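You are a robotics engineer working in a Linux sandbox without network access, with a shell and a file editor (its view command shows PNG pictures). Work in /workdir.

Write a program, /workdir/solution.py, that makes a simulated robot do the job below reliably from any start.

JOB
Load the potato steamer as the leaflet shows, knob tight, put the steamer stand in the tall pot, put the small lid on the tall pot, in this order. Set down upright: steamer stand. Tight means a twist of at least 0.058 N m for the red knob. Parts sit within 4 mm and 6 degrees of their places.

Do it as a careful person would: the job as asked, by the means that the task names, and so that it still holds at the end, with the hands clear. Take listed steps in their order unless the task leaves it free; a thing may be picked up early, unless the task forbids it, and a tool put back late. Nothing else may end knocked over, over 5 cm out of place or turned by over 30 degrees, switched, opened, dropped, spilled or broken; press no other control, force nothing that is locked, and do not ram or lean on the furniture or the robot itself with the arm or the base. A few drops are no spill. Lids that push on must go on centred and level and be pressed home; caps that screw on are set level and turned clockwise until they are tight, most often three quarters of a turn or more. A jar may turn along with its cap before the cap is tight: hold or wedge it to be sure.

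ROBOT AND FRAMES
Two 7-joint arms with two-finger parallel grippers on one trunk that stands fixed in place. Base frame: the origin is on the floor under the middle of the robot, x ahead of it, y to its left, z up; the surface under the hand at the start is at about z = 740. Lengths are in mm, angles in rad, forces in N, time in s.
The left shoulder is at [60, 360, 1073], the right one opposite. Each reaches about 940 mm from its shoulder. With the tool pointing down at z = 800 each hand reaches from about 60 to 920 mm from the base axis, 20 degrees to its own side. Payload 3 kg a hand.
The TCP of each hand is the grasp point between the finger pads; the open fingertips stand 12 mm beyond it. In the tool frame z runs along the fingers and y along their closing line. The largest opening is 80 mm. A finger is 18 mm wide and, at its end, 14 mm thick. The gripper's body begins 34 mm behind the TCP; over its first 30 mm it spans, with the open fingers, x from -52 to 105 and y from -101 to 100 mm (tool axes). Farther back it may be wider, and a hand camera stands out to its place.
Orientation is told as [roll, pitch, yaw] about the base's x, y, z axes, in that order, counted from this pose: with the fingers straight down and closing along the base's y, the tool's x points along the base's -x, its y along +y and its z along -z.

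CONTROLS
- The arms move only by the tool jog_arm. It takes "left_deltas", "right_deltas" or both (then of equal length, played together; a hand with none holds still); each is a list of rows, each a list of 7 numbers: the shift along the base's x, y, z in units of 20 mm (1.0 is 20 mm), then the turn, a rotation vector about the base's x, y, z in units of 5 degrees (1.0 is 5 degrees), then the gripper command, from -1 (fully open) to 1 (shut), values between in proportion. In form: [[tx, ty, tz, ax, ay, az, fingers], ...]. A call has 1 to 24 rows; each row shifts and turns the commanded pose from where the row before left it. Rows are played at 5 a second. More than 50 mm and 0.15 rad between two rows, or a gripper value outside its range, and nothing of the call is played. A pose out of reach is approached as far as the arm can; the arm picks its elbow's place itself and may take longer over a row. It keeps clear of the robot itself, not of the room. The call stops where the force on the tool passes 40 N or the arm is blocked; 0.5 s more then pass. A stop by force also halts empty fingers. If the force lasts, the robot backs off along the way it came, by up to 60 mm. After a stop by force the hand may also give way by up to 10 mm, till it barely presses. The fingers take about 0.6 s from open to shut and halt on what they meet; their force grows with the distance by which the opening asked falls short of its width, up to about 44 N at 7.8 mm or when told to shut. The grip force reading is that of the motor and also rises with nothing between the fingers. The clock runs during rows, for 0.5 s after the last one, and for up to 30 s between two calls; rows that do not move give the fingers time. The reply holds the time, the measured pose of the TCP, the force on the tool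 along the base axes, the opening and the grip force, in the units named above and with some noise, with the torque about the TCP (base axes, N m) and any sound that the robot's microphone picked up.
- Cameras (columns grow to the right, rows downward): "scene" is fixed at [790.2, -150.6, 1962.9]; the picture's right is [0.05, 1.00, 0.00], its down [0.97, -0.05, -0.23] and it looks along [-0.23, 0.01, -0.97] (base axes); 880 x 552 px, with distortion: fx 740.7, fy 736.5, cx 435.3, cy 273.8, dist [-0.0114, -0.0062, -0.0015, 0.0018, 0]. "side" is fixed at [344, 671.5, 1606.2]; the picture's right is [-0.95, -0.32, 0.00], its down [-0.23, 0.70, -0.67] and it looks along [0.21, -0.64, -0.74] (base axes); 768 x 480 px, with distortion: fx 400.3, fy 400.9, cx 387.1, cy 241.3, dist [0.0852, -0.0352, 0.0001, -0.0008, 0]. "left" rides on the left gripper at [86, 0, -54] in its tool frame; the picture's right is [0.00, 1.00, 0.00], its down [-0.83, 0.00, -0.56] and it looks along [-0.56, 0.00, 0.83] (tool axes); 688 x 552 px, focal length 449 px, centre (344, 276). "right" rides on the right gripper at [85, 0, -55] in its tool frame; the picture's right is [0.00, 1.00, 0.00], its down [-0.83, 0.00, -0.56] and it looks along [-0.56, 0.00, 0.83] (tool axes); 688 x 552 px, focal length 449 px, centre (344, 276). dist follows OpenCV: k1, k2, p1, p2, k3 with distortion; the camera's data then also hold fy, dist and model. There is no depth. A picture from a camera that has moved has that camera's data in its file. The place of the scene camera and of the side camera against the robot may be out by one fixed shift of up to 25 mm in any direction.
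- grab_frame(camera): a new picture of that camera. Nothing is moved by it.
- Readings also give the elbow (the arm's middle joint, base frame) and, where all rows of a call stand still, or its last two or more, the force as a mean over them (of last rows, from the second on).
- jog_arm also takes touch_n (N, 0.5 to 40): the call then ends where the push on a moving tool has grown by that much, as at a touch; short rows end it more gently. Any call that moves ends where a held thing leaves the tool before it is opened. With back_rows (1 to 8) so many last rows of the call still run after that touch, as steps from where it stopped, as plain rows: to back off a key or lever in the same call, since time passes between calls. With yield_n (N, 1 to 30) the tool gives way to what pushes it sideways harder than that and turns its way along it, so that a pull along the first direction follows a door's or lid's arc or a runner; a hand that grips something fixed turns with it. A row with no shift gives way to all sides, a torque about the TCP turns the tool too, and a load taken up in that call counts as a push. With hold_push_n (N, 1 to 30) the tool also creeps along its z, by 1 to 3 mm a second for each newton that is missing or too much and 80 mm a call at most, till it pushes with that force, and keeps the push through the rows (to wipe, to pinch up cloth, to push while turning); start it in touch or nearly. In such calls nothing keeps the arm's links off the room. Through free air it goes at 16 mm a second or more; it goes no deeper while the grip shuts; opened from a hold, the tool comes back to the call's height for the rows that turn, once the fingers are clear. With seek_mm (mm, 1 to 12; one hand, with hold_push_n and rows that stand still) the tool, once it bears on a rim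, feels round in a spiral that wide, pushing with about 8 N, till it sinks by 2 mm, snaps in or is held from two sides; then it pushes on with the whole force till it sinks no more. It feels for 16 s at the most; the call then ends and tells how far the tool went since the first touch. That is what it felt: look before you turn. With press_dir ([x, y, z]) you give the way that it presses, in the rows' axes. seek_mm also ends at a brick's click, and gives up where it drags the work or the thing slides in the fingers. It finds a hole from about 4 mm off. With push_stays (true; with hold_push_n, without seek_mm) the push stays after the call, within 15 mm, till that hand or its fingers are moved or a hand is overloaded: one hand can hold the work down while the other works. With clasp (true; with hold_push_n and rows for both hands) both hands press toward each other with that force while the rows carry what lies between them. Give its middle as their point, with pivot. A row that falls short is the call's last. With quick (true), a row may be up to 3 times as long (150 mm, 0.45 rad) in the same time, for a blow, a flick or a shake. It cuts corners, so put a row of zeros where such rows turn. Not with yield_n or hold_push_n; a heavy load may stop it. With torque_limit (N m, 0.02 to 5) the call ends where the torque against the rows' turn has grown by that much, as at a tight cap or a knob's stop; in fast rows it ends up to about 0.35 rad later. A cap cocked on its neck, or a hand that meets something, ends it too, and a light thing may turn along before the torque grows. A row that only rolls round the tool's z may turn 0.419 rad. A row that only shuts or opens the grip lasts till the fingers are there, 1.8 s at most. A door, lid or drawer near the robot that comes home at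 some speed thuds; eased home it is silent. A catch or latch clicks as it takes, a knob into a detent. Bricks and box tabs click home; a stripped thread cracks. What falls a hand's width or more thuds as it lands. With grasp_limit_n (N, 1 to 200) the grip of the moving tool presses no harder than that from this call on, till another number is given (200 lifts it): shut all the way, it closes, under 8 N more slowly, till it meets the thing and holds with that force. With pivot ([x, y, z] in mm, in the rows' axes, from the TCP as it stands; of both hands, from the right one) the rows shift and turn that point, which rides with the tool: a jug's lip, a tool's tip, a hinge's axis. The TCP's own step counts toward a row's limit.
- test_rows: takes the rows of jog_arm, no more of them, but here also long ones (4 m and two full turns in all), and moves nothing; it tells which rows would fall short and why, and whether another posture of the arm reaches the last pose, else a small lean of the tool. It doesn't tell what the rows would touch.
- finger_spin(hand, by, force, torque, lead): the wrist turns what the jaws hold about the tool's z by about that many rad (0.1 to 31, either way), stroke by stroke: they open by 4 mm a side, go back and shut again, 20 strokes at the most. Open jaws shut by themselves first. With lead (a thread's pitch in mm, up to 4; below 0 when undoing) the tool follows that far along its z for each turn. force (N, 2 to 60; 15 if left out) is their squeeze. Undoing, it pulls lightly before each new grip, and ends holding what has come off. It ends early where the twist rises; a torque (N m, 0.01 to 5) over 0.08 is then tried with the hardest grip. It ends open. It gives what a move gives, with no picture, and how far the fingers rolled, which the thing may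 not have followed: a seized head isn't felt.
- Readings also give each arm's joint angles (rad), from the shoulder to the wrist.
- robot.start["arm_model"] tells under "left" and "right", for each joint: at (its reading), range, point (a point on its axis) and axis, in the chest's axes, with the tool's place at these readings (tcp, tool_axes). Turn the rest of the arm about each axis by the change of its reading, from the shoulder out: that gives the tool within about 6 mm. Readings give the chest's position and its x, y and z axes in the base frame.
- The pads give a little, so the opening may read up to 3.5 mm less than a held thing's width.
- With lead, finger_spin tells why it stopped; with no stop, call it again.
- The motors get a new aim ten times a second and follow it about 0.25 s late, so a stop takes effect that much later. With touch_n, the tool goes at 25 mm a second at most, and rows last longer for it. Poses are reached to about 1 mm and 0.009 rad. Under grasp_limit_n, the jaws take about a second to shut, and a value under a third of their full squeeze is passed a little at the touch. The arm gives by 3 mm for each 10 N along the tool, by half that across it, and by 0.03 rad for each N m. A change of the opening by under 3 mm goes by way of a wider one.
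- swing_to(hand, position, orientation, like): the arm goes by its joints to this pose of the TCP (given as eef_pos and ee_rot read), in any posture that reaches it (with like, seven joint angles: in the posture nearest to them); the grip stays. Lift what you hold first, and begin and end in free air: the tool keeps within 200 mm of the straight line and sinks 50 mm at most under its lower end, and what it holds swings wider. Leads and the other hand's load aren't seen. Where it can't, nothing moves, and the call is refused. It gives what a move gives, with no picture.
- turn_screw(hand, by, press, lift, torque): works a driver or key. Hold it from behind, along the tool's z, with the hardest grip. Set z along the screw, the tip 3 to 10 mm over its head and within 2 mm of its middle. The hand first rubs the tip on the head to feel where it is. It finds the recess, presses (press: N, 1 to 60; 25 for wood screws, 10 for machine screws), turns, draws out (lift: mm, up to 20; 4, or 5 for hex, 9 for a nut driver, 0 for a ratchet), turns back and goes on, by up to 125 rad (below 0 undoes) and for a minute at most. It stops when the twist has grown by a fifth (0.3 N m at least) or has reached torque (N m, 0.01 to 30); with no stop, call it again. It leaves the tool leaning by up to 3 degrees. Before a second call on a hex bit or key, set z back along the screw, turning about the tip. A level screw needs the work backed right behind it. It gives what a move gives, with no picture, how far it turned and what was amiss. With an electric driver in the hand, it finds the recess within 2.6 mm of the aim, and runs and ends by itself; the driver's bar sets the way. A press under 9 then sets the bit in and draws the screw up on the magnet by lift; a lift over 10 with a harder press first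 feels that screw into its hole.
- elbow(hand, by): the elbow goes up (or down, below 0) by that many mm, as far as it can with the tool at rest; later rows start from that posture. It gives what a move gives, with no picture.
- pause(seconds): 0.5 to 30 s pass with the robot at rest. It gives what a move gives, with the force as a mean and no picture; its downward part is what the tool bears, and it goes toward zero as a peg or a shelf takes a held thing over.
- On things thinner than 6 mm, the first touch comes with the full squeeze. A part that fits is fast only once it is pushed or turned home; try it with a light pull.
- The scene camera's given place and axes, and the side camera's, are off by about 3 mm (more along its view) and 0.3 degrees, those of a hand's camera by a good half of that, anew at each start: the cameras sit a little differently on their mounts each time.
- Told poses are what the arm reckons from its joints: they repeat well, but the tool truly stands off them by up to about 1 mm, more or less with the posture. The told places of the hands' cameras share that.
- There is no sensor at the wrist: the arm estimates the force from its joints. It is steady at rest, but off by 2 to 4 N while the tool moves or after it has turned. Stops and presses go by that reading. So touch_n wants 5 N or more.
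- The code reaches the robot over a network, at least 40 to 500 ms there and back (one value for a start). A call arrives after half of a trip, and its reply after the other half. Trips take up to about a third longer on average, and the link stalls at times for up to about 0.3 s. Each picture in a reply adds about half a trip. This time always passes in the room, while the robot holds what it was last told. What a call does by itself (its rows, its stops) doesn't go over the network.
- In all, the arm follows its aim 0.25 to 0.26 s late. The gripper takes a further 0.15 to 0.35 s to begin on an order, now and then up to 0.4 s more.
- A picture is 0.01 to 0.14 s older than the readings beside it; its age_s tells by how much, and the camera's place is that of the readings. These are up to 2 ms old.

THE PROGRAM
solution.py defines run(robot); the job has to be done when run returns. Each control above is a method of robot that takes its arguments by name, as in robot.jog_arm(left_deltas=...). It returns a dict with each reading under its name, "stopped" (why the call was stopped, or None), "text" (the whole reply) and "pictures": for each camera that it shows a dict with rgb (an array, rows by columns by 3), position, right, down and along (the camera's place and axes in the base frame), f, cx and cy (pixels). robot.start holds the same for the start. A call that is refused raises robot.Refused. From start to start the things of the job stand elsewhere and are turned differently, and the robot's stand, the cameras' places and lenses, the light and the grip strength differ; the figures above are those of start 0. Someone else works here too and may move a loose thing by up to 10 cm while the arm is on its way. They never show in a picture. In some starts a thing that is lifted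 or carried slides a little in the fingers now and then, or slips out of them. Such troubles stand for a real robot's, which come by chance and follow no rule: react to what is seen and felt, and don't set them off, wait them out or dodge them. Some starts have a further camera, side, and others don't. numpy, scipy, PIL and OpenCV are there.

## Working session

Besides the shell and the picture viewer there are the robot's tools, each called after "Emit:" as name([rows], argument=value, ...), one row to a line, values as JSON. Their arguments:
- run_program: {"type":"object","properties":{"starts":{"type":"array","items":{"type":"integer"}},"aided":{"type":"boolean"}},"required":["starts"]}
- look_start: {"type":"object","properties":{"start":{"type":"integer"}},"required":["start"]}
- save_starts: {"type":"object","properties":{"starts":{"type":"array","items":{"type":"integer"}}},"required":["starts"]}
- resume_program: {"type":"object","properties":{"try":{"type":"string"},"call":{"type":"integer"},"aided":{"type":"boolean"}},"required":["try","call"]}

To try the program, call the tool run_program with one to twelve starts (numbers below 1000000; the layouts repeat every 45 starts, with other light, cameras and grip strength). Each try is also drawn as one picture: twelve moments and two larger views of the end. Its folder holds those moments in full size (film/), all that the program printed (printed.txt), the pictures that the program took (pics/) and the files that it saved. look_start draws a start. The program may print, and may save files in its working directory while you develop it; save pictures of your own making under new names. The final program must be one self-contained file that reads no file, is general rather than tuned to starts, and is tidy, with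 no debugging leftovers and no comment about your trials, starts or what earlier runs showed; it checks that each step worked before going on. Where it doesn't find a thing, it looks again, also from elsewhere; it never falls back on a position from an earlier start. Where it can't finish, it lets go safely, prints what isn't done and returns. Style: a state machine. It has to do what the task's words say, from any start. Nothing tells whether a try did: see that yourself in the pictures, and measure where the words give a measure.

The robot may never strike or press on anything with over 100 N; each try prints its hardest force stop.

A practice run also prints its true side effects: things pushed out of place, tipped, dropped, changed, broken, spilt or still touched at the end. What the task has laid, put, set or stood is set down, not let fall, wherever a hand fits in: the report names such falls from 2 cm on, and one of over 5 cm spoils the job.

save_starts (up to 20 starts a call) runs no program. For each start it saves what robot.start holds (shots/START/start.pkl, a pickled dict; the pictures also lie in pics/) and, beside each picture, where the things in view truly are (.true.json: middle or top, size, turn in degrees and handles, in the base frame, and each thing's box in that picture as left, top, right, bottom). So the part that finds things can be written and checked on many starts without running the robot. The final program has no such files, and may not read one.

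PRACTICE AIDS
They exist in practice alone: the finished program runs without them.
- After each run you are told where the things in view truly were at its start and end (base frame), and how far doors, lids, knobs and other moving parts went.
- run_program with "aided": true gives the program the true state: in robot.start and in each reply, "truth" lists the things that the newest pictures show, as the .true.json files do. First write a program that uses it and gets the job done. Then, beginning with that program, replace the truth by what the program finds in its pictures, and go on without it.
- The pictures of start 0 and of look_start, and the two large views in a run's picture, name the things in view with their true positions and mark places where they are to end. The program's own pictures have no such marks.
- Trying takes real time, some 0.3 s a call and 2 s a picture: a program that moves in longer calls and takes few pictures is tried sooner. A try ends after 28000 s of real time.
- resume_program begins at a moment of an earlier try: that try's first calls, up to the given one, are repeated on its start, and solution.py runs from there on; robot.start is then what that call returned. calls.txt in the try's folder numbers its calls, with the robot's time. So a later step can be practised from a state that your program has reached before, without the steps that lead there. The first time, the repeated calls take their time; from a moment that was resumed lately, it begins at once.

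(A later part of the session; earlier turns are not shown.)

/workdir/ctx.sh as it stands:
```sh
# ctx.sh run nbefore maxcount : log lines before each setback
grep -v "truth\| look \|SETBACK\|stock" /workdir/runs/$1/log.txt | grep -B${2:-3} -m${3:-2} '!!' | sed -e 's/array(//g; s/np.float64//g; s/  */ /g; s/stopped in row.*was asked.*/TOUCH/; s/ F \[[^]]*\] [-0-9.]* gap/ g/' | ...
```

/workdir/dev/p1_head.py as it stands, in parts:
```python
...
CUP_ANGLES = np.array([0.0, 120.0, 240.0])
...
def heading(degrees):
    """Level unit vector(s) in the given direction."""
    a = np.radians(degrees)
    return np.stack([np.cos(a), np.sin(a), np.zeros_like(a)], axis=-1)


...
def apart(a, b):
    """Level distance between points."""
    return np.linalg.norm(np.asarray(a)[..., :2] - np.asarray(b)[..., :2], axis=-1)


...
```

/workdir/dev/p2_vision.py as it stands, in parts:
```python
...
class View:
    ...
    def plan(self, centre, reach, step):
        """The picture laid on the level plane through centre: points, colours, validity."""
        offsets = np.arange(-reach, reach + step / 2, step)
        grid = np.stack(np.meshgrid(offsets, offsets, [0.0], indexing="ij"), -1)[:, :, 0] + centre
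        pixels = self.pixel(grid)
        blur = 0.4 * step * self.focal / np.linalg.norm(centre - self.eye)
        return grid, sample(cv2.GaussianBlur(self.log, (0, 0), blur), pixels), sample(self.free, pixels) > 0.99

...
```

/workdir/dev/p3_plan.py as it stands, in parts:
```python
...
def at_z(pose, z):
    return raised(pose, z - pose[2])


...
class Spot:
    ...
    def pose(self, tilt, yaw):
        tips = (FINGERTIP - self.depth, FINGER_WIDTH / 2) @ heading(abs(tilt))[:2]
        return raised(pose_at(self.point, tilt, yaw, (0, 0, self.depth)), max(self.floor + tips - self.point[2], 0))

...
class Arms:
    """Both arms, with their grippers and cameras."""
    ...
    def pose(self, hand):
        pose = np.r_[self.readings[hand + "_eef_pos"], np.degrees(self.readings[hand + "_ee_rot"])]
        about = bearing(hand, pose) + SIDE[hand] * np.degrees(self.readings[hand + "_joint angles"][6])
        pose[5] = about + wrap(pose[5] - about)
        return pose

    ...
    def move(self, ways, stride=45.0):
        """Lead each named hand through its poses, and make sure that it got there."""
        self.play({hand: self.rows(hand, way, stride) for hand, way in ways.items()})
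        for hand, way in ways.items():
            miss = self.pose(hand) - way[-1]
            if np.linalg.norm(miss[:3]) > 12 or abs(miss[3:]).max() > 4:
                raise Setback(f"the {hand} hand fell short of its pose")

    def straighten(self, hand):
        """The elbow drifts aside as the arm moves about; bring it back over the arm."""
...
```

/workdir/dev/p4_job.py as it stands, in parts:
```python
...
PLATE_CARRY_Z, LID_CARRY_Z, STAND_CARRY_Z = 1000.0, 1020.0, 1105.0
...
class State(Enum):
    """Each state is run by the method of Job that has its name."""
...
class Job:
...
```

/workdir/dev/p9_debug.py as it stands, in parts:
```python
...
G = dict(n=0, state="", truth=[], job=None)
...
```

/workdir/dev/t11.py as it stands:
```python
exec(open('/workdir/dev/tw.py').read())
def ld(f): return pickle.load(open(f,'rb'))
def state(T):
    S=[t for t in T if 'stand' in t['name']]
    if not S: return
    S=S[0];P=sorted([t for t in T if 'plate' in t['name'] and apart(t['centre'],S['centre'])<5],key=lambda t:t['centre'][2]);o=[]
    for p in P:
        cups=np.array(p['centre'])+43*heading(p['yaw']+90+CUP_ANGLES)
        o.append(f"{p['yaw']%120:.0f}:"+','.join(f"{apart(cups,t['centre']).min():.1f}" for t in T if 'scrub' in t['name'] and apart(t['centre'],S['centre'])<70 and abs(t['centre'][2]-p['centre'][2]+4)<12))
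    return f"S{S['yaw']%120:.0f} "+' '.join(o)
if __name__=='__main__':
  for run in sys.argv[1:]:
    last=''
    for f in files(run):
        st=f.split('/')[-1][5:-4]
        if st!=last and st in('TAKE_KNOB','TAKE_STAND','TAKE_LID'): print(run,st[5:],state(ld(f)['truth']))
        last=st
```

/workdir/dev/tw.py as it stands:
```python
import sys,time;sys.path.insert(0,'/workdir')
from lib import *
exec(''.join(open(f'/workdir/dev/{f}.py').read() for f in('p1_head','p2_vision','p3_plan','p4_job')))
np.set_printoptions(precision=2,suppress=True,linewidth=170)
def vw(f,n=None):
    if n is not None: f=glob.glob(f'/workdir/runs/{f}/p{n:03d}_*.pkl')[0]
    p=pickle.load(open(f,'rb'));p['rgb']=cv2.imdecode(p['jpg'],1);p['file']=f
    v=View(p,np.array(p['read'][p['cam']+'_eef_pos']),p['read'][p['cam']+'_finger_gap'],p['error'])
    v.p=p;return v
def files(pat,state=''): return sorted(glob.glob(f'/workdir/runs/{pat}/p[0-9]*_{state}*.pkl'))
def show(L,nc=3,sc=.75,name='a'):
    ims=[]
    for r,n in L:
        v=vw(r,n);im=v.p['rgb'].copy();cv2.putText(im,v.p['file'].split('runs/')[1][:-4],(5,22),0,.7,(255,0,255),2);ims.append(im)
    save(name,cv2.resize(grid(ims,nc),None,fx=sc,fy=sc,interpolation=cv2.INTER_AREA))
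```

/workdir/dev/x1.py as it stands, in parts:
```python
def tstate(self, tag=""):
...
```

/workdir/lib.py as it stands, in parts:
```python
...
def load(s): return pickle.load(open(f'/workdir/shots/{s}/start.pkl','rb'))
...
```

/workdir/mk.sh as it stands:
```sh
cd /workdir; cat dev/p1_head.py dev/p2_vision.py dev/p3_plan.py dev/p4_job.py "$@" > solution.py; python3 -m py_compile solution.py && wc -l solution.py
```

```bash
cd /workdir && cat > dev/t20.py <<'E'
exec(open('/workdir/dev/tw.py').read())
for n in range(74,100):
    v=vw('019_start20',n)
    print(n,v.p['file'].split('_',2)[2],v.p['read']['t'],[(t['name'],t['centre'],t['yaw'],t['tilt']) for t in v.p['truth'] if 'lid' in t['name'] or 'tall' in t['name']])
show([('019_start20',n) for n in (76,77,79,81,83,85)],3,.6)
E
python3 dev/t20.py; cat runs/019_start20/printed.txt | head -30; grep -n "76[0-9]\.\|77[0-9]\." runs/019_start20/calls.txt | cut -c1-400; cat dev/t14.py
```

```text
74 TAKE_STAND.pkl 719.1 [('tall pot', [615.0, -398.0, 824.0], -7.0, 0), ('small lid', [770.0, -140.0, 771.0], -90.0, 0)]
75 LOWER_STAND.pkl 743.6 [('tall pot', [615.0, -398.0, 824.0], -7.0, 0), ('small lid', [770.0, -140.0, 771.0], -90.0, 0)]
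76 INSPECT_POT.pkl 763.5 [('tall pot', [615.0, -398.0, 824.0], -7.0, 0), ('small lid', [770.0, -140.0, 771.0], -90.0, 0)]
77 TAKE_LID.pkl 767.8 [('tall pot', [615.0, -398.0, 824.0], -7.0, 0), ('small lid', [770.0, -140.0, 771.0], -90.0, 0)]
78 SURVEY.pkl 780.6 [('tall pot', [615.0, -398.0, 824.0], -7.0, 0), ('small lid', [770.0, -201.0, 771.0], -90.0, 0)]
79 SURVEY.pkl 781.8 [('tall pot', [615.0, -398.0, 824.0], -7.0, 0), ('small lid', [770.0, -201.0, 771.0], -90.0, 0)]
80 SURVEY.pkl 785.7 [('tall pot', [615.0, -398.0, 824.0], -7.0, 0), ('small lid', [770.0, -201.0, 771.0], -90.0, 0)]
81 SURVEY.pkl 786.9 [('tall pot', [615.0, -398.0, 824.0], -7.0, 0), ('small lid', [770.0, -201.0, 771.0], -90.0, 0)]
82 SURVEY.pkl 790.3 [('tall pot', [615.0, -398.0, 824.0], -7.0, 0), ('small lid', [770.0, -201.0, 771.0], -90.0, 0)]
83 SURVEY.pkl 791.5 [('tall pot', [615.0, -398.0, 824.0], -7.0, 0), ('small lid', [770.0, -201.0, 771.0], -90.0, 0)]
84 SURVEY.pkl 795.1 [('tall pot', [615.0, -398.0, 824.0], -7.0, 0), ('small lid', [770.0, -201.0, 771.0], -90.0, 0)]
85 SURVEY.pkl 796.3 [('tall pot', [615.0, -398.0, 824.0], -7.0, 0), ('small lid', [770.0, -201.0, 771.0], -90.0, 0)]
86 TAKE_LID.pkl 809.3 [('tall pot', [615.0, -398.0, 824.0], -7.0, 0), ('small lid', [770.0, -201.0, 771.0], -90.0, 0)]
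87 TAKE_LID.pkl 811.8 [('tall pot', [615.0, -398.0, 824.0], -7.0, 0), ('small lid', [770.0, -201.0, 771.0], -90.0, 0)]
88 SURVEY.pkl 820.8 [('tall pot', [615.0, -398.0, 824.0], -7.0, 0), ('small lid', [770.0, -201.0, 771.0], -90.0, 0)]
89 SURVEY.pkl 822.0 [('tall pot', [615.0, -398.0, 824.0], -7.0, 0), ('small lid', [770.0, -201.0, 771.0], -90.0, 0)]
90 SURVEY.pkl 826.1 [('tall pot', [615.0, -398.0, 824.0], -7.0, 0), ('small lid', [770.0, -201.0, 771.0], -90.0, 0)]
91 SURVEY.pkl 827.3 [('tall pot', [615.0, -398.0, 824.0], -7.0, 0), ('small lid', [770.0, -201.0, 771.0], -90.0, 0)]
92 SURVEY.pkl 830.7 [('tall pot', [615.0, -398.0, 824.0], -7.0, 0), ('small lid', [770.0, -201.0, 771.0], -90.0, 0)]
93 SURVEY.pkl 831.9 [('tall pot', [615.0, -398.0, 824.0], -7.0, 0), ('small lid', [770.0, -201.0, 771.0], -90.0, 0)]
94 SURVEY.pkl 835.5 [('tall pot', [615.0, -398.0, 824.0], -7.0, 0), ('small lid', [770.0, -201.0, 771.0], -90.0, 0)]
95 SURVEY.pkl 836.7 [('tall pot', [615.0, -398.0, 824.0], -7.0, 0), ('small lid', [770.0, -201.0, 771.0], -90.0, 0)]
96 TAKE_LID.pkl 848.3 [('tall pot', [615.0, -398.0, 824.0], -7.0, 0), ('small lid', [770.0, -201.0, 771.0], -90.0, 0)]
97 TAKE_LID.pkl 851.0 [('tall pot', [615.0, -398.0, 824.0], -7.0, 0), ('small lid', [770.0, -201.0, 771.0], -90.0, 0)]
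98 TAKE_LID.pkl 853.3 [('tall pot', [615.0, -398.0, 824.0], -7.0, 0), ('small lid', [770.0, -201.0, 771.0], -90.0, 0)]
99 TAKE_LID.pkl 855.5 [('tall pot', [615.0, -398.0, 824.0], -7.0, 0), ('small lid', [770.0, -201.0, 771.0], -90.0, 0)]
The knob is tight, with a twist of about 0.20 N m.
Could not take the lid: the fingers met something beside the lid.
Could not take the lid: the lid is not where it was expected.
Could not take the lid: the fingers shut to 0 mm, not 39 mm.
Could not take the lid: the lid is not where it was expected.
Could not take the lid: the fingers shut to 0 mm, not 39 mm.
Could not take the lid: the lid is not where it was expected.
Not done: lid not on the pot.
440:440 760.8 s jog_arm
441:441 762.4 s jog_arm
442:442 763.5 s pause
443:443 763.5 s grab_frame
444:444 766.0 s jog_arm
445:445 766.8 s jog_arm
446:446 767.8 s pause
447:447 767.9 s grab_frame
448:448 769.4 s jog_arm
449:449 770.7 s jog_arm
450:450 772.9 s jog_arm
451:451 777.0 s jog_arm
452:452 779.5 s jog_arm
import sys;sys.path.insert(0,'/workdir/dev')
from t11 import *
for run in sys.argv[1:]:
    o=[];last='';on=False
    for f in files(run):
        st=f.split('/')[-1][5:-4]
        on|=st=='TAKE_KNOB'
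        if not on or st=='SURVEY': continue
        T=ld(f)['truth']
        if st!=last: o.append(st.split('_')[0][:3]+st.split('_')[1][0]+':')
        last=st;o.append(str(sum(t['tilt']>3 for t in T if 'scrub' in t['name'])))
    print(run[4:],' '.join(o).replace(': ',':'))
```

View /workdir/v/a.png

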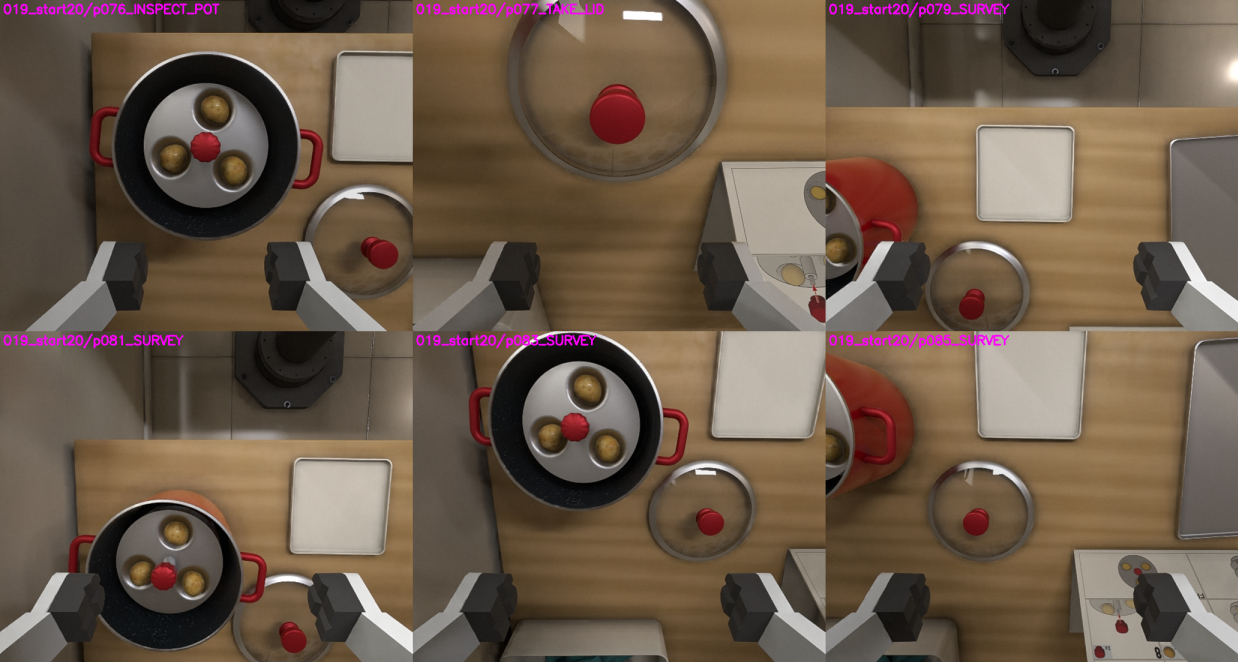

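```bash
cd /workdir && cat dev/t5.py; python3 dev/t5.py 019_start20 2>&1 | cut -c1-200 | head -30; python3 dev/t14.py $(cd runs; ls -d 019_start*)
```

```text
# things that lie elsewhere in a survey than before
import sys,glob,pickle,numpy as np
for run in sys.argv[1:]:
    known=None;prev=''
    for f in sorted(glob.glob(f'/workdir/runs/{run}/p[0-9]*.pkl')):
        p=pickle.load(open(f,'rb'));T=p['truth'];n=f.split('/')[-1][:-4]
        if known and 'SURVEY' in n and 'SURVEY' not in prev:
            new=lambda A,B:[(t['name'].split()[-1],*map(int,t['centre']),int(t['yaw']),t['tilt']) for t in A if not any(o['name']==t['name'] and np.linalg.norm(np.subtract(o['centre'],t['centre']))<4 for o in B)]
            a=new(T,known)
            if a: print(run,prev,p['read']['t'],new(known,T)[:4],'->',a[:4])
        known=T;prev=n
019_start20 p077_TAKE_LID 780.6 [('lid', 770, -140, 771, -90, 0)] -> [('lid', 770, -201, 771, -90, 0)]
start14 TAKK:2 SETK:2 TIGK:2 2 2 2 2 2 2 2 2 2 2 2 2 2 2 INSS:2 TAKS:2 2 LOWS:3 INSP:3 TAKL:3 SETL:3 INSL:3
start15 TAKK:6 SETK:6 TIGK:6 6 6 6 6 6 6 6 6 6 6 6 6 6 6 INSS:6 6 TAKS:6 6 LOWS:7 INSP:7 TAKL:7 SETL:7 INSL:7
start16 TAKK:1 SETK:1 TIGK:1 1 1 1 1 1 1 1 1 1 1 1 1 1 1 INSS:1 TAKS:1 1 LOWS:5 INSP:5 TAKL:5 SETL:5 INSL:5
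start17 TAKK:3 SETK:3 TIGK:7 7 7 7 7 7 7 8 8 8 8 8 8 8 8 INSS:8 TAKS:8 8 LOWS:9 INSP:9 TAKL:9 SETL:9 INSL:9
start18 TAKK:1 SETK:1 TIGK:1 3 3 4 4 5 5 4 4 4 4 4 4 4 INSS:4 4 4 4 TAKS:4 4 LOWS:7 INSP:7 TAKL:7 SETL:7 INSL:7
start19 TAKK:1 SETK:1 TIGK:5 5 5 5 5 5 6 6 6 6 6 6 6 6 6 INSS:6 6 6 TAKS:6 6 LOWS:9 INSP:9 TAKL:9 SETL:9 INSL:9
start20 TAKK:3 SETK:3 TIGK:6 6 6 6 6 6 6 6 6 6 6 6 6 6 INSS:6 6 6 6 TAKS:6 6 LOWS:7 INSP:7 TAKL:7 7 7 7 7 7 7 7 7 7 7 7 7
start27 TAKK:3 SETK:3 TIGK:3 3 3 4 6 5 5 5 6 6 6 6 6 6 INSS:6 TAKS:6 6 LOWS:6 INSP:6 TAKL:6 SETL:6 INSL:6 TAKL:6 SETL:6 INSL:6
start3 TAKK:2 SETK:2 TIGK:2 3 3 2 2 2 INSS:2 TIGK:2 2 2 2 2 2 2 2 2 2 INSS:2 TAKS:2 2 LOWS:4 INSP:4 TAKL:4 SETL:4 INSL:4
start7 TAKK:2 SETK:2 TIGK:2 5 5 5 5 5 5 5 6 6 6 6 6 6 INSS:6 6 TAKS:6 6 LOWS:8 INSP:8 TAKL:8 SETL:8 INSL:8
```

```bash
cd /workdir && sh ctx.sh 019_start3 10 1; echo; sh ctx.sh 019_start7 22 1 200
```

```text
 591.4 turn_knob l 12 [ 705.7 -48.5 904.7 -0.3 0. -210.9] g 29.0 40.3 [ 8 59 42 65 -38 70 -163] 
 593.5 let_go l 3 [ 705.4 -48.3 904.6 -0.4 0. -210.9] g 46.0 0.1 [ 8 59 42 65 -38 69 -163] 
 594.6 find_plates [706.2 -47.6 844. ] [([706.3, -47.8, 843. ]), 0.56, (62.1), (0.5), 'err', [1.3, 1.2]))]
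 598.4 grip_knob_anew l 13 [706.2 -48.8 904.4 -0.4 0.1 56.8] g 46.0 0.1 [32 50 1 67 0 63 89] 
 601.3 grip l 2 [706.2 -48.6 904.2 -0.4 0.1 56.3] g 29.4 3.7 [32 50 1 67 -1 63 89] 
 603.0 press l 3 [706.2 -48.6 904.2 -0.4 0.1 56.3] g 28.8 40.1 [32 50 1 67 0 63 89] 
 606.1 turn_knob l 12 [ 705.8 -48.6 903.1 -0.4 0.2 -210.9] g 28.8 40.9 [ 7 59 42 65 -39 69 -163] 
 608.5 let_go l 3 [ 705.8 -48.5 903.1 -0.4 0.2 -211. ] g 45.8 0.0 [ 7 59 42 65 -39 69 -163] 
 609.7 find_plates [706.3 -47.8 844. ] [([706.5, -47.9, 842.9]), 0.54, (62.1), (0.4), 'err', [1.5, 1.1]))]
 613.4 grip_knob_anew l 13 [706.2 -48.7 904.3 -0.4 0.2 56.5] g 45.8 0.0 [32 50 1 67 -1 63 89] 
 617.0 !! stopped in row 2 (left hand): the held thing left the tool; the commanded pose is now the measured one

 205.2 feel l 4 [ 759.3 67.4 788.1 0. -21.9 -100.4] g 32.3 22.6 [ 23 59 -6 70 34 52 -102] 
 209.0 let_go l 14 [ 759. 67.4 954.9 -0.1 -21.8 -100.4] g 50.4 0.1 [ 24 44 -9 72 31 65 -96] 
 209.0 == INSPECT_STAND (1, 7, False, False)
 211.7 move l 10 [ 706.9 -6.4 961.1 0.3 30.2 -129.9] g 50.4 0.0 [ 55 43 -27 79 -14 59 -88] 
 214.2 find_plates [736.2 28.6 760. ] [([735.8, 28.6, 759.8]), 0.88, (59.8), (0.3), 'err', [0.8, 0.6]))]
 214.2 cups [([757.4, 65.8]), [ 1.8, -1.7]), 0.89), ([692.8, 28.7]), [-1.3, 0.5]), 0.81), ([757.2, -8.7]), None, None)]
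 214.2 == TAKE_POTATO (1, 7, False, False)
 220.7 move l 24 [ 370.4 560.1 1201. -0.1 -0.4 30.1] g 50.4 0.1 [ 3 -40 -27 132 -17 85 14] 
 225.6 move r 13 [ 507.1 -299.7 955.3 0.1 35.1 80. ] g 50.0 0.0 [ 42 3 -23 133 -32 66 -42] 
 228.5 move r 3 [ 507.5 -300.4 831.8 0.1 35.2 80.2] g 50.0 0.0 [ 25 19 -9 134 -37 51 -34] 
 229.7 find_potatoes [ 506.8 -304.5 756. ] [([ 506.6, -307.5, 756. ]), 0.81, (0.0), (0.0), 'err', [-0.4, -1.5]))]
 234.6 move r 19 [ 509.6 -306.5 954.8 -0.1 -15.2 180. ] g 50.0 0.0 [ 29 1 -23 133 3 61 -175] 
 237.6 move r 3 [ 507.8 -307.7 831.2 0. -15.1 180.3] g 50.0 0.0 [ 27 17 -19 136 11 44 -182] 
 238.7 find_potatoes [ 506.6 -307.2 754. ] [([ 508.5, -306. , 754. ]), 0.83, (0.0), (0.0), 'err', [1.5, 0. ]))]
 243.8 move r 20 [ 512.8 -302.3 954.5 0. 35. 79.7] g 50.0 0.0 [ 21 4 -3 133 -33 66 -42] 
 245.1 move r 3 [ 513.5 -300.8 834.8 0. 35.2 80.3] g 50.0 0.1 [ 24 19 -8 133 -37 52 -34] 
 246.2 find_potatoes [ 512.1 -306. 758. ] []
 248.2 move r 5 [ 520.6 -256.2 955.1 -0.3 30.2 80.5] g 50.0 0.0 [ 25 5 -4 130 -28 64 -42] 
 249.3 find_potatoes [ 512.1 -306. 758. ] [([ 506.6, -306.9, 758. ]), 0.83, (0.0), (0.0), 'err', [-0.4, -0.9]))]
 253.6 move r 16 [ 507.7 -308.5 955.7 -0.1 -15.2 180. ] g 50.0 0.1 [ 23 1 -17 133 2 61 -175] 
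 254.8 move r 3 [ 508.3 -307. 830.3 0. -15.2 179.7] g 50.0 0.2 [ 24 17 -17 136 10 44 -181] 
 256.0 find_potatoes [ 506.5 -307. 754. ] [([ 508.5, -306.1, 754. ]), 0.82, (0.0), (0.0), 'err', [ 1.5, -0.1]))]
 256.0 !! the looks at the potato disagree
```

```bash
cd /workdir && cat dev/t11.py; python3 dev/t11.py $(cd runs; ls -d 019_start*) | cut -c1-260; ls start0/pics; python3 - <<'E'
import json,glob
f=sorted(glob.glob('/workdir/shots/0/pics/*scene*.true.json')+glob.glob('/workdir/shots/0/*scene*.true.json'))
print(f)
T=json.load(open(f[0]))
T=T if isinstance(T,list) else T.get('things',T)
for t in T: print(t)
E
```

```text
exec(open('/workdir/dev/tw.py').read())
def ld(f): return pickle.load(open(f,'rb'))
def state(T):
    S=[t for t in T if 'stand' in t['name']]
    if not S: return
    S=S[0];P=sorted([t for t in T if 'plate' in t['name'] and apart(t['centre'],S['centre'])<5],key=lambda t:t['centre'][2]);o=[]
    for p in P:
        cups=np.array(p['centre'])+43*heading(p['yaw']+90+CUP_ANGLES)
        o.append(f"{p['yaw']%120:.0f}:"+','.join(f"{apart(cups,t['centre']).min():.1f}" for t in T if 'scrub' in t['name'] and apart(t['centre'],S['centre'])<70 and abs(t['centre'][2]-p['centre'][2]+4)<12))
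    return f"S{S['yaw']%120:.0f} "+' '.join(o)
if __name__=='__main__':
  for run in sys.argv[1:]:
    last=''
    for f in files(run):
        st=f.split('/')[-1][5:-4]
        if st!=last and st in('TAKE_KNOB','TAKE_STAND','TAKE_LID'): print(run,st[5:],state(ld(f)['truth']))
        last=st
019_start14 KNOB S29 91:2.5,2.0,2.4 92:1.5,1.1,1.1 92:0.8,0.5,1.9
019_start14 STAND S0 63:1.6,1.8,3.3 63:1.1,0.6,0.6 63:1.0,0.6,1.3
019_start14 LID S0 63:2.5,2.0,3.3 64:1.5,3.0,0.7 63:1.7,1.6,0.3
019_start15 KNOB S23 89:0.9,3.0,0.2 89:1.4,1.2,1.2 92:1.5,2.1,1.2
019_start15 STAND S119 65:0.8,2.1,0.2 66:1.8,0.6,0.6 68:1.2,1.1,1.9
019_start15 LID S119 64:0.9,1.2,0.4 65:2.3,1.2,1.9 67:1.9,1.4,2.3
019_start16 KNOB S28 93:0.3,1.5,2.0 95:1.3,1.3,0.8 94:1.3,0.4,1.3
019_start16 STAND S1 66:0.6,1.8,2.8 68:0.6,1.2,0.2 66:1.7,0.6,0.3
019_start16 LID S1 66:0.6,3.3,3.1 68:3.1,0.5,1.4 66:3.7,0.5,2.4
019_start17 KNOB S36 85:1.9,1.0,0.4 87:2.2,1.3,2.6 86:1.7,1.9,0.1
019_start17 STAND S5 54:1.3,3.3,0.6 55:0.8,2.6,2.0 55:2.2,1.2,2.8
019_start17 LID S5 54:2.3,4.3,1.5 55:0.8,2.6,3.1 55:2.2,1.2,4.0
019_start18 KNOB S29 95:2.1,1.8,1.9 95:0.8,1.3,0.7 94:1.6,1.1,1.4
019_start18 STAND S5 71:2.0,3.4,2.2 71:2.8,1.0,1.2 70:2.2,3.6,2.5
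019_start18 LID S5 71:3.7,2.6,1.4 71:2.8,3.5,1.7 70:2.2,0.7,1.7
019_start19 KNOB S43 91:1.2,0.2,0.2 93:1.1,2.3,0.8 94:1.5,0.7,1.2
019_start19 STAND S12 60:1.8,2.5,0.0 62:2.1,2.7,2.7 62:0.8,1.8,2.5
019_start19 LID S12 60:3.3,2.6,2.2 62:2.5,3.5,2.7 63:1.5,1.7,3.8
019_start20 KNOB S35 88:2.5,1.6,1.0 89:2.7,2.3,1.0 90:2.8,1.4,1.8
019_start20 STAND S23 76:3.5,2.0,0.1 76:1.3,1.6,2.7 78:1.2,2.3,3.0
019_start20 LID S23 76:3.5,1.1,1.5 76:1.3,2.1,2.2 78:1.1,2.3,3.0
019_start20 LID S23 76:3.5,1.1,1.5 76:1.3,2.1,2.2 78:1.1,2.3,3.0
019_start20 LID S23 76:3.5,1.1,1.5 76:1.3,2.1,2.2 78:1.1,2.3,3.0
019_start20 LID S23 76:3.5,1.1,1.5 76:1.3,2.1,2.2 78:1.1,2.3,3.0
019_start20 LID S23 76:3.5,1.1,1.5 76:1.3,2.1,2.2 78:1.1,2.3,3.0
019_start20 LID S23 76:3.5,1.1,1.5 76:1.3,2.1,2.2 78:1.1,2.3,3.0
019_start27 KNOB S110 89:1.2,2.0,1.6 91:1.8,1.4,0.8 91:2.2,2.2,2.0
019_start27 STAND S95 74:0.1,2.3,1.8 76:1.6,3.6,2.7 76:2.9,1.6,2.2
019_start27 LID S105 84:0.3,2.7,1.7 86:3.4,3.2,0.9 86:2.0,1.9,1.9
019_start27 LID S105 84:0.3,2.7,1.7 86:3.4,3.2,0.9 86:2.0,1.9,1.9
019_start3 KNOB S33 92:0.5,2.0,1.0 93:0.9,1.3,0.4 92:1.1,1.5,1.2
019_start3 STAND S19 77:0.3,3.6,1.6 78:0.8,0.1,1.3 77:1.9,1.7,2.4
019_start3 LID S18 77:1.1,1.6,2.6 78:0.8,3.1,1.6 77:2.9,0.4,2.4
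019_start7 KNOB S41 87:0.6,2.1,1.6 89:1.3,1.2,1.2 87:1.6,1.1,2.0
019_start7 STAND S23 69:0.5,2.1,2.3 71:0.8,4.0,3.4 69:1.6,2.1,3.3
019_start7 LID S63 108:1.3,3.5,3.1 110:1.6,3.6,2.6 108:1.7,2.1,3.4
000_left.json
000_left.png
000_right.json
000_right.png
000_scene.json
000_scene.png
000_side.json
000_side.png
['/workdir/shots/0/pics/000_scene.true.json']
{'name': 'steamer stand', 'centre': [603.0, 8.0, 819.0], 'size': [120.0, 120.0, 159.0], 'yaw': -86.0, 'tilt': 0, 'foot_top_z': [740.0, 899.0], 'handles': [[603.0, 8.0, 866.0]], 'box': [488, 291, 559, 362]}
{'name': 'steaming plate', 'centre': [513.0, 361.0, 765.0], 'size': [143.0, 145.0, 42.0], 'yaw': -92.0, 'tilt': 0, 'foot_top_z': [744.0, 786.0], 'box': [685, 222, 771, 304]}
{'name': 'scrubbed potato', 'centre': [489.0, 48.0, 754.0], 'size': [34.0, 30.0, 28.0], 'yaw': 27.0, 'tilt': 0, 'foot_top_z': [740.0, 768.0], 'box': [533, 249, 553, 268]}
{'name': 'scrubbed potato', 'centre': [447.0, -10.0, 754.0], 'size': [34.0, 30.0, 28.0], 'yaw': 105.0, 'tilt': 0, 'foot_top_z': [740.0, 768.0], 'box': [496, 228, 517, 246]}
{'name': 'scrubbed potato', 'centre': [445.0, -127.0, 758.0], 'size': [34.0, 30.0, 28.0], 'yaw': 149.0, 'tilt': 15, 'foot_top_z': [739.0, 777.0], 'box': [429, 228, 448, 248]}
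{'name': 'steaming plate', 'centre': [470.0, 191.0, 765.0], 'size': [143.0, 145.0, 42.0], 'yaw': -90.0, 'tilt': 0, 'foot_top_z': [744.0, 786.0], 'box': [582, 203, 668, 284]}
{'name': 'scrubbed potato', 'centre': [757.0, 22.0, 754.0], 'size': [34.0, 30.0, 28.0], 'yaw': -70.0, 'tilt': 0, 'foot_top_z': [740.0, 768.0], 'box': [530, 409, 552, 429]}
{'name': 'scrubbed potato', 'centre': [704.0, 32.0, 754.0], 'size': [34.0, 30.0, 28.0], 'yaw': 179.0, 'tilt': 0, 'foot_top_z': [740.0, 768.0], 'box': [534, 374, 553, 396]}
{'name': 'scrubbed potato', 'centre': [404.0, -217.0, 754.0], 'size': [34.0, 30.0, 28.0], 'yaw': 7.0, 'tilt': 0, 'foot_top_z': [740.0, 768.0], 'box': [376, 209, 394, 228]}
{'name': 'steaming plate', 'centre': [681.0, 183.0, 765.0], 'size': [143.0, 145.0, 42.0], 'yaw': 83.0, 'tilt': 0, 'foot_top_z': [744.0, 786.0], 'box': [590, 323, 679, 411]}
{'name': 'scrubbed potato', 'centre': [501.0, -120.0, 758.0], 'size': [34.0, 30.0, 28.0], 'yaw': -169.0, 'tilt': 0, 'foot_top_z': [744.0, 772.0], 'box': [434, 260, 453, 280]}
{'name': 'scrubbed potato', 'centre': [454.0, -277.0, 754.0], 'size': [34.0, 30.0, 28.0], 'yaw': -8.0, 'tilt': 0, 'foot_top_z': [740.0, 768.0], 'box': [341, 239, 360, 259]}
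{'name': 'scrubbed potato', 'centre': [532.0, -230.0, 758.0], 'size': [34.0, 30.0, 28.0], 'yaw': 83.0, 'tilt': 0, 'foot_top_z': [744.0, 772.0], 'box': [370, 282, 390, 300]}
{'name': 'red knob', 'centre': [431.0, 46.0, 753.0], 'size': [30.0, 30.0, 27.0], 'yaw': -175.0, 'tilt': 0, 'foot_top_z': [740.0, 767.0], 'box': [528, 216, 548, 235]}
{'name': 'tall pot', 'centre': [549.0, -470.0, 824.0], 'size': [188.0, 262.0, 168.0], 'yaw': -129.0, 'tilt': 0, 'foot_top_z': [740.0, 908.0], 'box': [146, 224, 294, 369]}
{'name': 'small lid', 'centre': [705.0, -190.0, 771.0], 'size': [189.0, 189.0, 63.0], 'yaw': 1.0, 'tilt': 0, 'foot_top_z': [740.0, 803.0], 'handles': [[705.0, -190.0, 795.0]], 'box': [350, 336, 468, 454]}
```

```bash
cd /workdir && cat > dev/t21.py <<'E'
import sys;sys.path.insert(0,'/workdir/dev')
from t11 import *
def pots(T):
    S=[t for t in T if 'stand' in t['name']][0];P=sorted([t for t in T if 'plate' in t['name'] and apart(t['centre'],S['centre'])<5],key=lambda t:t['centre'][2]);o=[]
    for p in P:
        cups=np.array(p['centre'])+43*heading(p['yaw']+90+CUP_ANGLES)
        for c in cups:
            q=[t for t in T if 'scrub' in t['name'] and apart(t['centre'],c)<15 and abs(t['centre'][2]-p['centre'][2]+4)<12]
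            o.append(f"{apart(c,q[0]['centre']):.1f}/{q[0]['tilt']:<2d}" if q else '  -   ')
    return ' '.join(o)
if __name__=='__main__':
  for run in sys.argv[1:]:
    last=''
    for f in files(run):
        st=f.split('/')[-1][5:-4]
        if st!=last and st in('TAKE_KNOB','TAKE_STAND','LOWER_STAND','INSPECT_POT'): print(run[4:],st[:6],pots(ld(f)['truth']))
        last=st
E
python3 dev/t21.py 019_start1{4,5,6,7,8,9} 019_start7; cat resume.py; ls dev
```

```text
start14 TAKE_K 2.4/17 2.5/0  2.0/0  1.5/0  1.1/0  1.1/15 1.9/0  0.8/0  0.5/0 
start14 TAKE_S 3.3/23 1.6/0  1.8/0  1.1/0  0.6/0  0.6/15 1.3/0  1.0/0  0.6/0 
start14 LOWER_ 3.3/23 1.7/0  2.0/0  1.6/0  3.1/15 0.6/15 1.3/0  1.4/0  1.7/0 
start14 INSPEC 3.3/24 2.5/0  2.0/0  1.5/0  3.0/10 0.7/15 0.3/0  1.7/0  1.6/0 
start15 TAKE_K 3.0/15 0.2/15 0.9/0  1.4/43 1.2/15 1.2/0  1.5/32 1.2/17 2.1/0 
start15 TAKE_S 2.1/15 0.2/15 0.8/0  1.8/43 0.6/15 0.6/0  1.2/32 1.9/32 1.1/0 
start15 LOWER_ 2.7/15 0.2/15 0.8/0  1.3/43 1.2/15 2.5/15 1.2/31 2.4/32 1.1/0 
start15 INSPEC 1.2/15 0.4/15 0.9/0  2.3/43 1.2/15 1.9/15 1.9/32 2.3/32 1.4/0 
start16 TAKE_K 1.5/0  0.3/0  2.0/17 1.3/0  0.8/0  1.3/0  0.4/0  1.3/0  1.3/0 
start16 TAKE_S 1.8/0  0.6/0  2.8/26 1.2/0  0.2/0  0.6/0  0.6/0  0.3/0  1.7/0 
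start16 LOWER_ 3.3/18 0.6/0  2.8/27 1.2/0  0.9/0  4.0/16 0.5/0  2.4/11 3.7/17
start16 INSPEC 3.3/19 0.6/0  3.1/27 0.5/0  1.4/0  3.1/17 0.5/0  2.4/12 3.7/17
start17 TAKE_K 0.4/15 1.9/21 1.0/0  2.2/31 2.6/0  1.3/0  1.7/0  0.1/0  1.9/0 
start17 TAKE_S 0.6/15 1.3/20 3.3/13 0.8/32 2.0/0  2.6/21 2.2/23 2.8/9  1.2/24
start17 LOWER_ 0.6/15 2.3/19 3.6/13 0.8/31 3.1/20 3.2/21 2.4/23 4.0/16 1.2/24
start17 INSPEC 1.5/15 2.3/19 4.3/14 0.8/32 3.1/21 2.6/21 2.2/24 4.0/16 1.2/24
start18 TAKE_K 1.9/0  2.1/0  1.8/0  0.8/0  0.7/0  1.3/0  1.6/0  1.4/0  1.1/15
start18 TAKE_S 2.2/0  2.0/0  3.4/20 2.8/9  1.2/0  1.0/0  2.2/21 2.5/15 3.6/2 
start18 LOWER_ 1.4/0  3.1/18 2.6/21 2.9/9  1.4/0  3.9/17 1.7/22 2.5/15 0.8/15
start18 INSPEC 1.4/0  3.7/19 2.6/21 2.8/10 1.7/0  3.5/17 2.2/21 1.7/15 0.7/15
start19 TAKE_K 1.2/0  0.2/0  0.2/0  0.8/0  1.1/0  2.3/0  0.7/0  1.5/15 1.2/0 
start19 TAKE_S 1.8/0  2.5/13 0.0/0  2.7/18 2.1/15 2.7/19 1.8/32 0.8/15 2.5/0 
start19 LOWER_ 3.3/18 2.6/13 3.2/10 3.5/18 2.1/15 2.7/20 1.7/32 1.4/15 3.8/18
start19 INSPEC 3.3/18 2.6/14 2.2/10 2.7/19 2.5/15 3.5/20 1.7/32 1.5/15 3.8/19
start7 TAKE_K 2.1/0  1.6/0  0.6/15 1.2/0  1.2/0  1.3/0  2.0/1  1.1/17 1.6/1 
start7 TAKE_S 2.1/0  2.3/0  0.5/15 3.4/19 4.0/16 0.8/0  3.3/23 2.1/29 1.6/32
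start7 LOWER_ 3.1/20 3.1/17 1.3/15 3.3/20 3.2/18 0.6/0  2.0/24 2.3/29 1.7/31
start7 INSPEC 3.5/20 3.1/17 1.3/15 2.6/21 3.6/18 1.6/0  3.4/25 2.1/29 1.7/32
# resume.py run STATE [k] [extra files] : build solution.py that resumes at the k-th entry of STATE
import sys,pickle,base64,os
S=[b for b in pickle.load(open(f'/workdir/runs/{sys.argv[1]}/states.pkl','rb')) if pickle.loads(b)['state']==sys.argv[2]][int(sys.argv[3])]
open('/workdir/dev/p9_resume.py','w').write(f"import base64\nRESUME=pickle.loads(base64.b64decode({base64.b64encode(S)!r}))\n")
os.system('sh /workdir/mk.sh dev/p9_debug.py dev/p9_resume.py '+' '.join(sys.argv[4:]));s=pickle.loads(S);print('call',s['calls'],'t',s['t'])
base.py
cal1.py
cal2.py
e1.py
e2.py
e3.py
e4.py
e5.py
e6.py
p1_head.py
p2_vision.py
p3_plan.py
p4_job.py
p9_debug.py
p9_resume.py
t1.py
t10.py
t11.py
t12.py
t13.py
t14.py
t2.py
t20.py
t21.py
t3.py
t4.py
t5.py
t6.py
t7.py
t8.py
t9.py
tv.py
tw.py
x1.py
x2.py
```

```bash
cd /workdir && cat dev/x1.py; echo ------; cat dev/x2.py; echo -----; grep -A22 "== TAKE_STAND" runs/019_start16/log.txt | cut -c1-200 | sed -e 's/array(//g; s/np.float64//g; s/  */ /g'
```

```text
def tstate(self, tag=""):
    T = self.robot.grab_frame(camera=self.hand)["truth"]
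    S=[t for t in T if 'stand' in t['name']][0];P=sorted([t for t in T if 'plate' in t['name'] and apart(t['centre'],S['centre'])<5],key=lambda t:t['centre'][2]);o=[]
    for p in P:
        cups=np.array(p['centre'])+43*heading(p['yaw']+90+CUP_ANGLES)
        o.append(f"{p['yaw']%120:.0f}:"+','.join(f"{apart(cups,t['centre']).min():.1f}" for t in T if 'scrub' in t['name'] and apart(t['centre'],S['centre'])<70 and abs(t['centre'][2]-p['centre'][2]+4)<12))
    K=[t for t in T if 'knob' in t['name']]
    log("TS", tag, f"S{S['yaw']%120:.0f}", S['centre'], ' '.join(o), K and K[0]['centre'], [t['tilt'] for t in T if 'scrub' in t['name'] and t['tilt']])
------
_t=Job.turn_knob
def t_(self,*a): _t(self,*a); log("TS tw", self.knob_turned, self.arms.twist(self.hand)); tstate(self,"turn")
Job.turn_knob=t_
def ins(self):
    tstate(self,"done")
    self.grip_knob_anew(7)
    for k in range(4): self.turn_knob(6,10); log("TS", self.arms.readings["text"][-200:])
    self.arms.let_go(self.hand,46); log("TS", self.arms.twist(self.hand))
    self.let_go(); return State.FINISH
Job.inspect_stand=ins
-----
 678.7 == TAKE_STAND (3, 0, True, False)
 684.1 move l 17 [ 372.1 560. 1199.3 -0.1 0.2 30.1] F [-0.6, 2.3, 1.2] -0.22 gap 45.9 0.0 [-15 -35 -13 132 -8 82 5] 
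 685.7 move l 1 [ 368.9 560.6 1200.4 -0.1 0.1 30.1] F [0.7, 2.0, -0.2] -0.19 gap 45.9 0.0 [-15 -36 -14 133 -8 83 5] 
 688.5 move r 10 [ 663.4 -473.5 1088.8 0.1 29.9 0.1] F [0.1, -1.1, 2.1] -0.23 gap 49.6 0.0 [ 2 35 -17 64 3 111 -14] 
 689.7 look 67 right
 689.7 find_pot [ 617.3 -473.2 739.9] [([ 617.5, -474.3, 739.9]), 0.95, (85.0), (0.0), 'err', [-0.5, -0.3]))]
 693.8 move r 13 [587.9 -0.9 985. -0.2 8. -0.3] F [-0.8, 0.0, 0.8] -0.19 gap 45.6 0.0 [36 24 -3 97 6 66 30] 
 695.0 look 68 right
 695.0 find_plates [586.7 -1. 844.1] [([587.7, -0.9, 843.9]), 0.71, (36.0), (0.7), 'err', [0.7, 0.1]))]
 696.5 move r 2 [588.6 -1.8 926.6 0.2 8.3 0.1] F [-0.7, -0.8, 1.3] -0.18 gap 45.6 0.2 [ 35 28 -3 100 7 59 29] 
 698.2 feel r 5 [589.2 -0.3 905.2 -0.1 8. -0. ] F [-0.6, -0.1, 0.7] 0.15 gap 45.6 0.0 [ 35 30 -3 100 7 57 29] 
 701.6 grip r 2 [588.9 -0.8 905.4 0. 7.9 0. ] F [1.6, -0.2, -0.5] 0.04 gap 29.7 4.2 [ 35 30 -3 100 7 57 29] 
 701.6 plan Plan(cost=(-0.23404599789636313), hand='right', take=[588.5, -0.9, 905.1, 0. , 8. , 0. ]), leave=[ 618.3, -474.3, 908.9, 0. , 8. , 0. ]), opening=
 702.7 grip r 2 [589. -1. 905.2 0. 7.9 0. ] F [1.2, 0.2, -0.7] 0.02 gap 29.4 38.5 [ 35 30 -3 100 7 57 29] 
 704.1 move r 4 [588.6 -0.1 913.3 0. 7.9 0. ] F [1.5, -0.3, -5.2] -0.06 gap 29.4 38.9 [ 36 29 -3 100 6 58 29] 
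 704.1 == LOWER_STAND (3, 0, True, False)
 712.3 move r 34 [ 617.2 -475.3 1105.4 -0.1 7.9 0. ] F [1.7, -0.3, -6.3] 0.04 gap 29.4 38.8 [ 8 8 -20 103 1 78 -12] 
 718.3 move l 19 [ 529.7 -146.5 1288.4 0.3 -12.3 -75.2] F [-1.8, 3.4, 2.0] -0.2 gap 45.9 0.1 [ 30 24 24 58 -5 88 -25] 
 720.8 look 69 left
 725.6 move l 19 [ 370.3 560.4 1199. 0. 0.1 30. ] F [-1.2, 1.2, 1.5] -0.21 gap 45.9 0.0 [ -1 -38 -23 132 -14 84 12] 
 727.1 find_pot [ 617.5 -474.3 739.9] [([ 620.2, -474.7, 740. ]), 0.94, (80.0), (0.0), 'err', [ 2.2, -0.7]))]
 728.1 move r 1 [ 618.2 -474. 1095. -0.1 7.9 0. ] F [-1.0, -0.6, -5.5] 0.17 gap 29.4 38.6 [ -6 8 -6 104 -1 76 -11] 
 737.5 feel r 38 [ 618.4 -474.8 909.3 -0.1 7.8 0. ] F [0.0, 0.2, -3.8] -0.03 gap 29.4 38.7 [-10 19 -1 116 -2 52 -10] stopped in row 14 (right hand): the force on the tool changed by as
```

```bash
cd /workdir && cat > dev/x2.py <<'E'
_pl2 = Arms.play
def pl2(self, rows, **o):
    r=_pl2(self, rows, **o)
    if "right" in rows and self.pose("right")[2]<1110: tstate(G["job"], sys._getframe(1).f_code.co_name+str(self.pose("right")))
    return r
Arms.play = pl2
def lower_stand(self):
    scene, arms = self.scene, self.arms
    here=arms.pose("right")
    arms.move({"right":[at_z(here,STAND_CARRY_Z)]},20)
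    arms.move({"right":[at_z(self.plan.leave,STAND_CARRY_Z)]},20)
    arms.straighten("right"); tstate(self,"straighten")
    return State.FINISH
Job.lower_stand=lower_stand
Job.finish=lambda s:None
E
python3 resume.py 019_start16 TAKE_STAND 0 dev/x1.py dev/x2.py
```

```text
1752 solution.py
call 364 t 678.7
```

Emit:
resume_program(try="019_start16", call=364, aided=true)

```text
start 16: the program ran to its end; ended at 714 s after 25 calls; force stops 0; side effects: steam knob is still touched; picture: runs/020_start16/film.png
truly, at the start (base frame, mm): steamer stand middle [587.0, -2.0, 819.0], turned -92.0 degrees; steaming plate middle [482.0, 370.0, 765.0], turned -84.0 degrees; scrubbed potato middle [416.0, -29.0, 754.0], turned -117.0 degrees; scrubbed potato middle [397.0, -121.0, 754.0], turned 68.0 degrees; scrubbed potato middle [407.0, -324.0, 754.0], turned -81.0 degrees; steaming plate middle [500.0, 194.0, 765.0], turned -90.0 degrees; scrubbed potato middle [481.0, 42.0, 754.0], turned -82.0 degrees; scrubbed potato middle [510.0, -174.0, 758.0], turned -82.0 degrees; scrubbed potato middle [475.0, -39.0, 754.0], turned 16.0 degrees; steaming plate middle [663.0, 430.0, 765.0], turned -97.0 degrees; scrubbed potato middle [568.0, -159.0, 758.0], turned -3.0 degrees; scrubbed potato middle [727.0, -25.0, 754.0], turned 35.0 degrees; scrubbed potato middle [567.0, -283.0, 754.0], turned 8.0 degrees; red knob middle [673.0, 122.0, 757.0], turned -85.0 degrees; tall pot middle [618.0, -474.0, 824.0], turned 169.0 degrees; small lid middle [720.0, -190.0, 771.0], turned -90.0 degrees
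truly, at the end (base frame, mm): steamer stand middle [619.0, -474.0, 1019.0], turned -119.0 degrees; steaming plate middle [619.0, -473.0, 1022.0], turned -52.0 degrees; scrubbed potato middle [627.0, -519.0, 1018.0], turned -155.0 degrees; scrubbed potato middle [579.0, -458.0, 1060.0], turned 41.0 degrees; scrubbed potato middle [654.0, -447.0, 1018.0], turned -38.0 degrees; steaming plate middle [619.0, -473.0, 980.0], turned -54.0 degrees; scrubbed potato middle [583.0, -455.0, 976.0], turned -79.0 degrees; scrubbed potato middle [621.0, -515.0, 1060.0], turned -111.0 degrees; scrubbed potato middle [655.0, -449.0, 976.0], turned 28.0 degrees; steaming plate middle [619.0, -474.0, 1064.0], turned -174.0 degrees; scrubbed potato middle [579.0, -457.0, 1018.0], turned 9.0 degrees; scrubbed potato middle [622.0, -513.0, 976.0], turned -9.0 degrees; scrubbed potato middle [654.0, -449.0, 1060.0], turned 1.0 degrees; red knob middle [619.0, -474.0, 1099.0], turned -131.0 degrees; tall pot middle [618.0, -474.0, 824.0], turned 169.0 degrees; small lid middle [720.0, -190.0, 771.0], turned -90.0 degrees
```

```bash
cd /workdir && grep "TS" runs/020_start16/log.txt | cut -c1-230
```

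```text
 686.5 TS move[ 663.3 -473.  1089.7    0.    29.9   -0. ] S1 [587.0, -1.0, 819.0] 66:0.6,1.8,2.8 68:0.6,1.2,0.2 66:1.7,0.6,0.3 [587.0, -1.0, 899.0] [26]
 691.6 TS move[587.8  -1.4 985.2   0.2   8.1  -0.1] S1 [587.0, -1.0, 819.0] 66:0.6,1.8,2.8 68:0.6,1.2,0.2 66:1.7,0.6,0.3 [587.0, -1.0, 899.0] [26]
 694.5 TS move[588.8  -0.8 926.8  -0.2   8.1  -0. ] S1 [587.0, -1.0, 819.0] 66:0.6,1.8,2.8 68:0.6,1.2,0.2 66:1.7,0.6,0.3 [587.0, -1.0, 899.0] [26]
 696.5 TS feel[587.8  -1.4 905.5  -0.1   7.8   0. ] S1 [587.0, -1.0, 819.0] 66:0.6,1.8,2.8 68:0.6,1.2,0.2 66:1.7,0.6,0.3 [587.0, -1.0, 899.0] [26]
 700.1 TS grip[587.7  -1.  905.4  -0.1   7.7  -0. ] S1 [587.0, -1.0, 819.0] 66:0.6,1.8,2.8 68:0.6,1.2,0.2 66:1.7,0.6,0.3 [587.0, -1.0, 899.0] [26]
 701.5 TS grip[587.7  -1.  905.4  -0.1   7.7  -0. ] S1 [587.0, -1.0, 819.0] 66:0.6,1.8,2.8 68:0.6,1.2,0.2 66:1.7,0.6,0.3 [587.0, -1.0, 899.0] [26]
 703.2 TS move[588.3  -1.2 911.5   0.3   7.9   0. ] S1 [587.0, 0.0, 827.0] 66:0.6,1.8,3.1 68:0.6,1.2,0.9 66:1.7,0.6,0.8 [587.0, -1.0, 907.0] [26]
 706.2 TS move[ 588.    -1.7 1106.4    0.2    8.1   -0. ] S1 [587.0, -1.0, 1020.0] 66:3.3,1.8,3.1 68:1.6,1.2,0.9 66:1.7,1.3,0.3 [588.0, -1.0, 1100.0] [14, 26]
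 711.9 TS move[ 619.6 -473.8 1104.8   -0.2    8.     0. ] S1 [619.0, -474.0, 1018.0] 66:3.3,1.8,3.1 68:4.0,0.5,0.9 66:1.7,3.1,0.8 [619.0, -473.0, 1098.0] [16, 1, 14, 12, 27]
 713.7 TS straighten S1 [619.0, -474.0, 1019.0] 66:3.3,1.8,3.1 68:4.0,1.2,0.2 66:1.7,3.1,0.3 [619.0, -474.0, 1099.0] [16, 14, 12, 27]
```

```bash
cd /workdir && sed -i 's/]},20)/]},5)/' dev/x2.py && python3 resume.py 019_start16 TAKE_STAND 0 dev/x1.py dev/x2.py
```

```text
1752 solution.py
call 364 t 678.7
```

Emit:
resume_program(try="019_start16", call=364, aided=true)

```text
start 16: the program ran to its end; ended at 740 s after 29 calls; force stops 0; side effects: steam knob is still touched; picture: runs/021_start16/film.png
truly, at the start (base frame, mm): steamer stand middle [587.0, -2.0, 819.0], turned -92.0 degrees; steaming plate middle [482.0, 370.0, 765.0], turned -84.0 degrees; scrubbed potato middle [416.0, -29.0, 754.0], turned -117.0 degrees; scrubbed potato middle [397.0, -121.0, 754.0], turned 68.0 degrees; scrubbed potato middle [407.0, -324.0, 754.0], turned -81.0 degrees; steaming plate middle [500.0, 194.0, 765.0], turned -90.0 degrees; scrubbed potato middle [481.0, 42.0, 754.0], turned -82.0 degrees; scrubbed potato middle [510.0, -174.0, 758.0], turned -82.0 degrees; scrubbed potato middle [475.0, -39.0, 754.0], turned 16.0 degrees; steaming plate middle [663.0, 430.0, 765.0], turned -97.0 degrees; scrubbed potato middle [568.0, -159.0, 758.0], turned -3.0 degrees; scrubbed potato middle [727.0, -25.0, 754.0], turned 35.0 degrees; scrubbed potato middle [567.0, -283.0, 754.0], turned 8.0 degrees; red knob middle [673.0, 122.0, 757.0], turned -85.0 degrees; tall pot middle [618.0, -474.0, 824.0], turned 169.0 degrees; small lid middle [720.0, -190.0, 771.0],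 turned -90.0 degrees
truly, at the end (base frame, mm): steamer stand middle [616.0, -477.0, 1018.0], turned -120.0 degrees; steaming plate middle [617.0, -477.0, 1022.0], turned -53.0 degrees; scrubbed potato middle [577.0, -461.0, 1059.0], turned 41.0 degrees; scrubbed potato middle [651.0, -451.0, 1017.0], turned -39.0 degrees; steaming plate middle [616.0, -477.0, 980.0], turned -54.0 degrees; scrubbed potato middle [577.0, -459.0, 975.0], turned -79.0 degrees; scrubbed potato middle [620.0, -520.0, 1060.0], turned -110.0 degrees; steaming plate middle [616.0, -477.0, 1064.0], turned -174.0 degrees; scrubbed potato middle [576.0, -460.0, 1017.0], turned 8.0 degrees; scrubbed potato middle [652.0, -452.0, 1059.0], turned 0.0 degrees; red knob middle [616.0, -477.0, 1098.0], turned -131.0 degrees; tall pot middle [618.0, -474.0, 824.0], turned 169.0 degrees; small lid middle [720.0, -190.0, 771.0], turned -90.0 degrees
```

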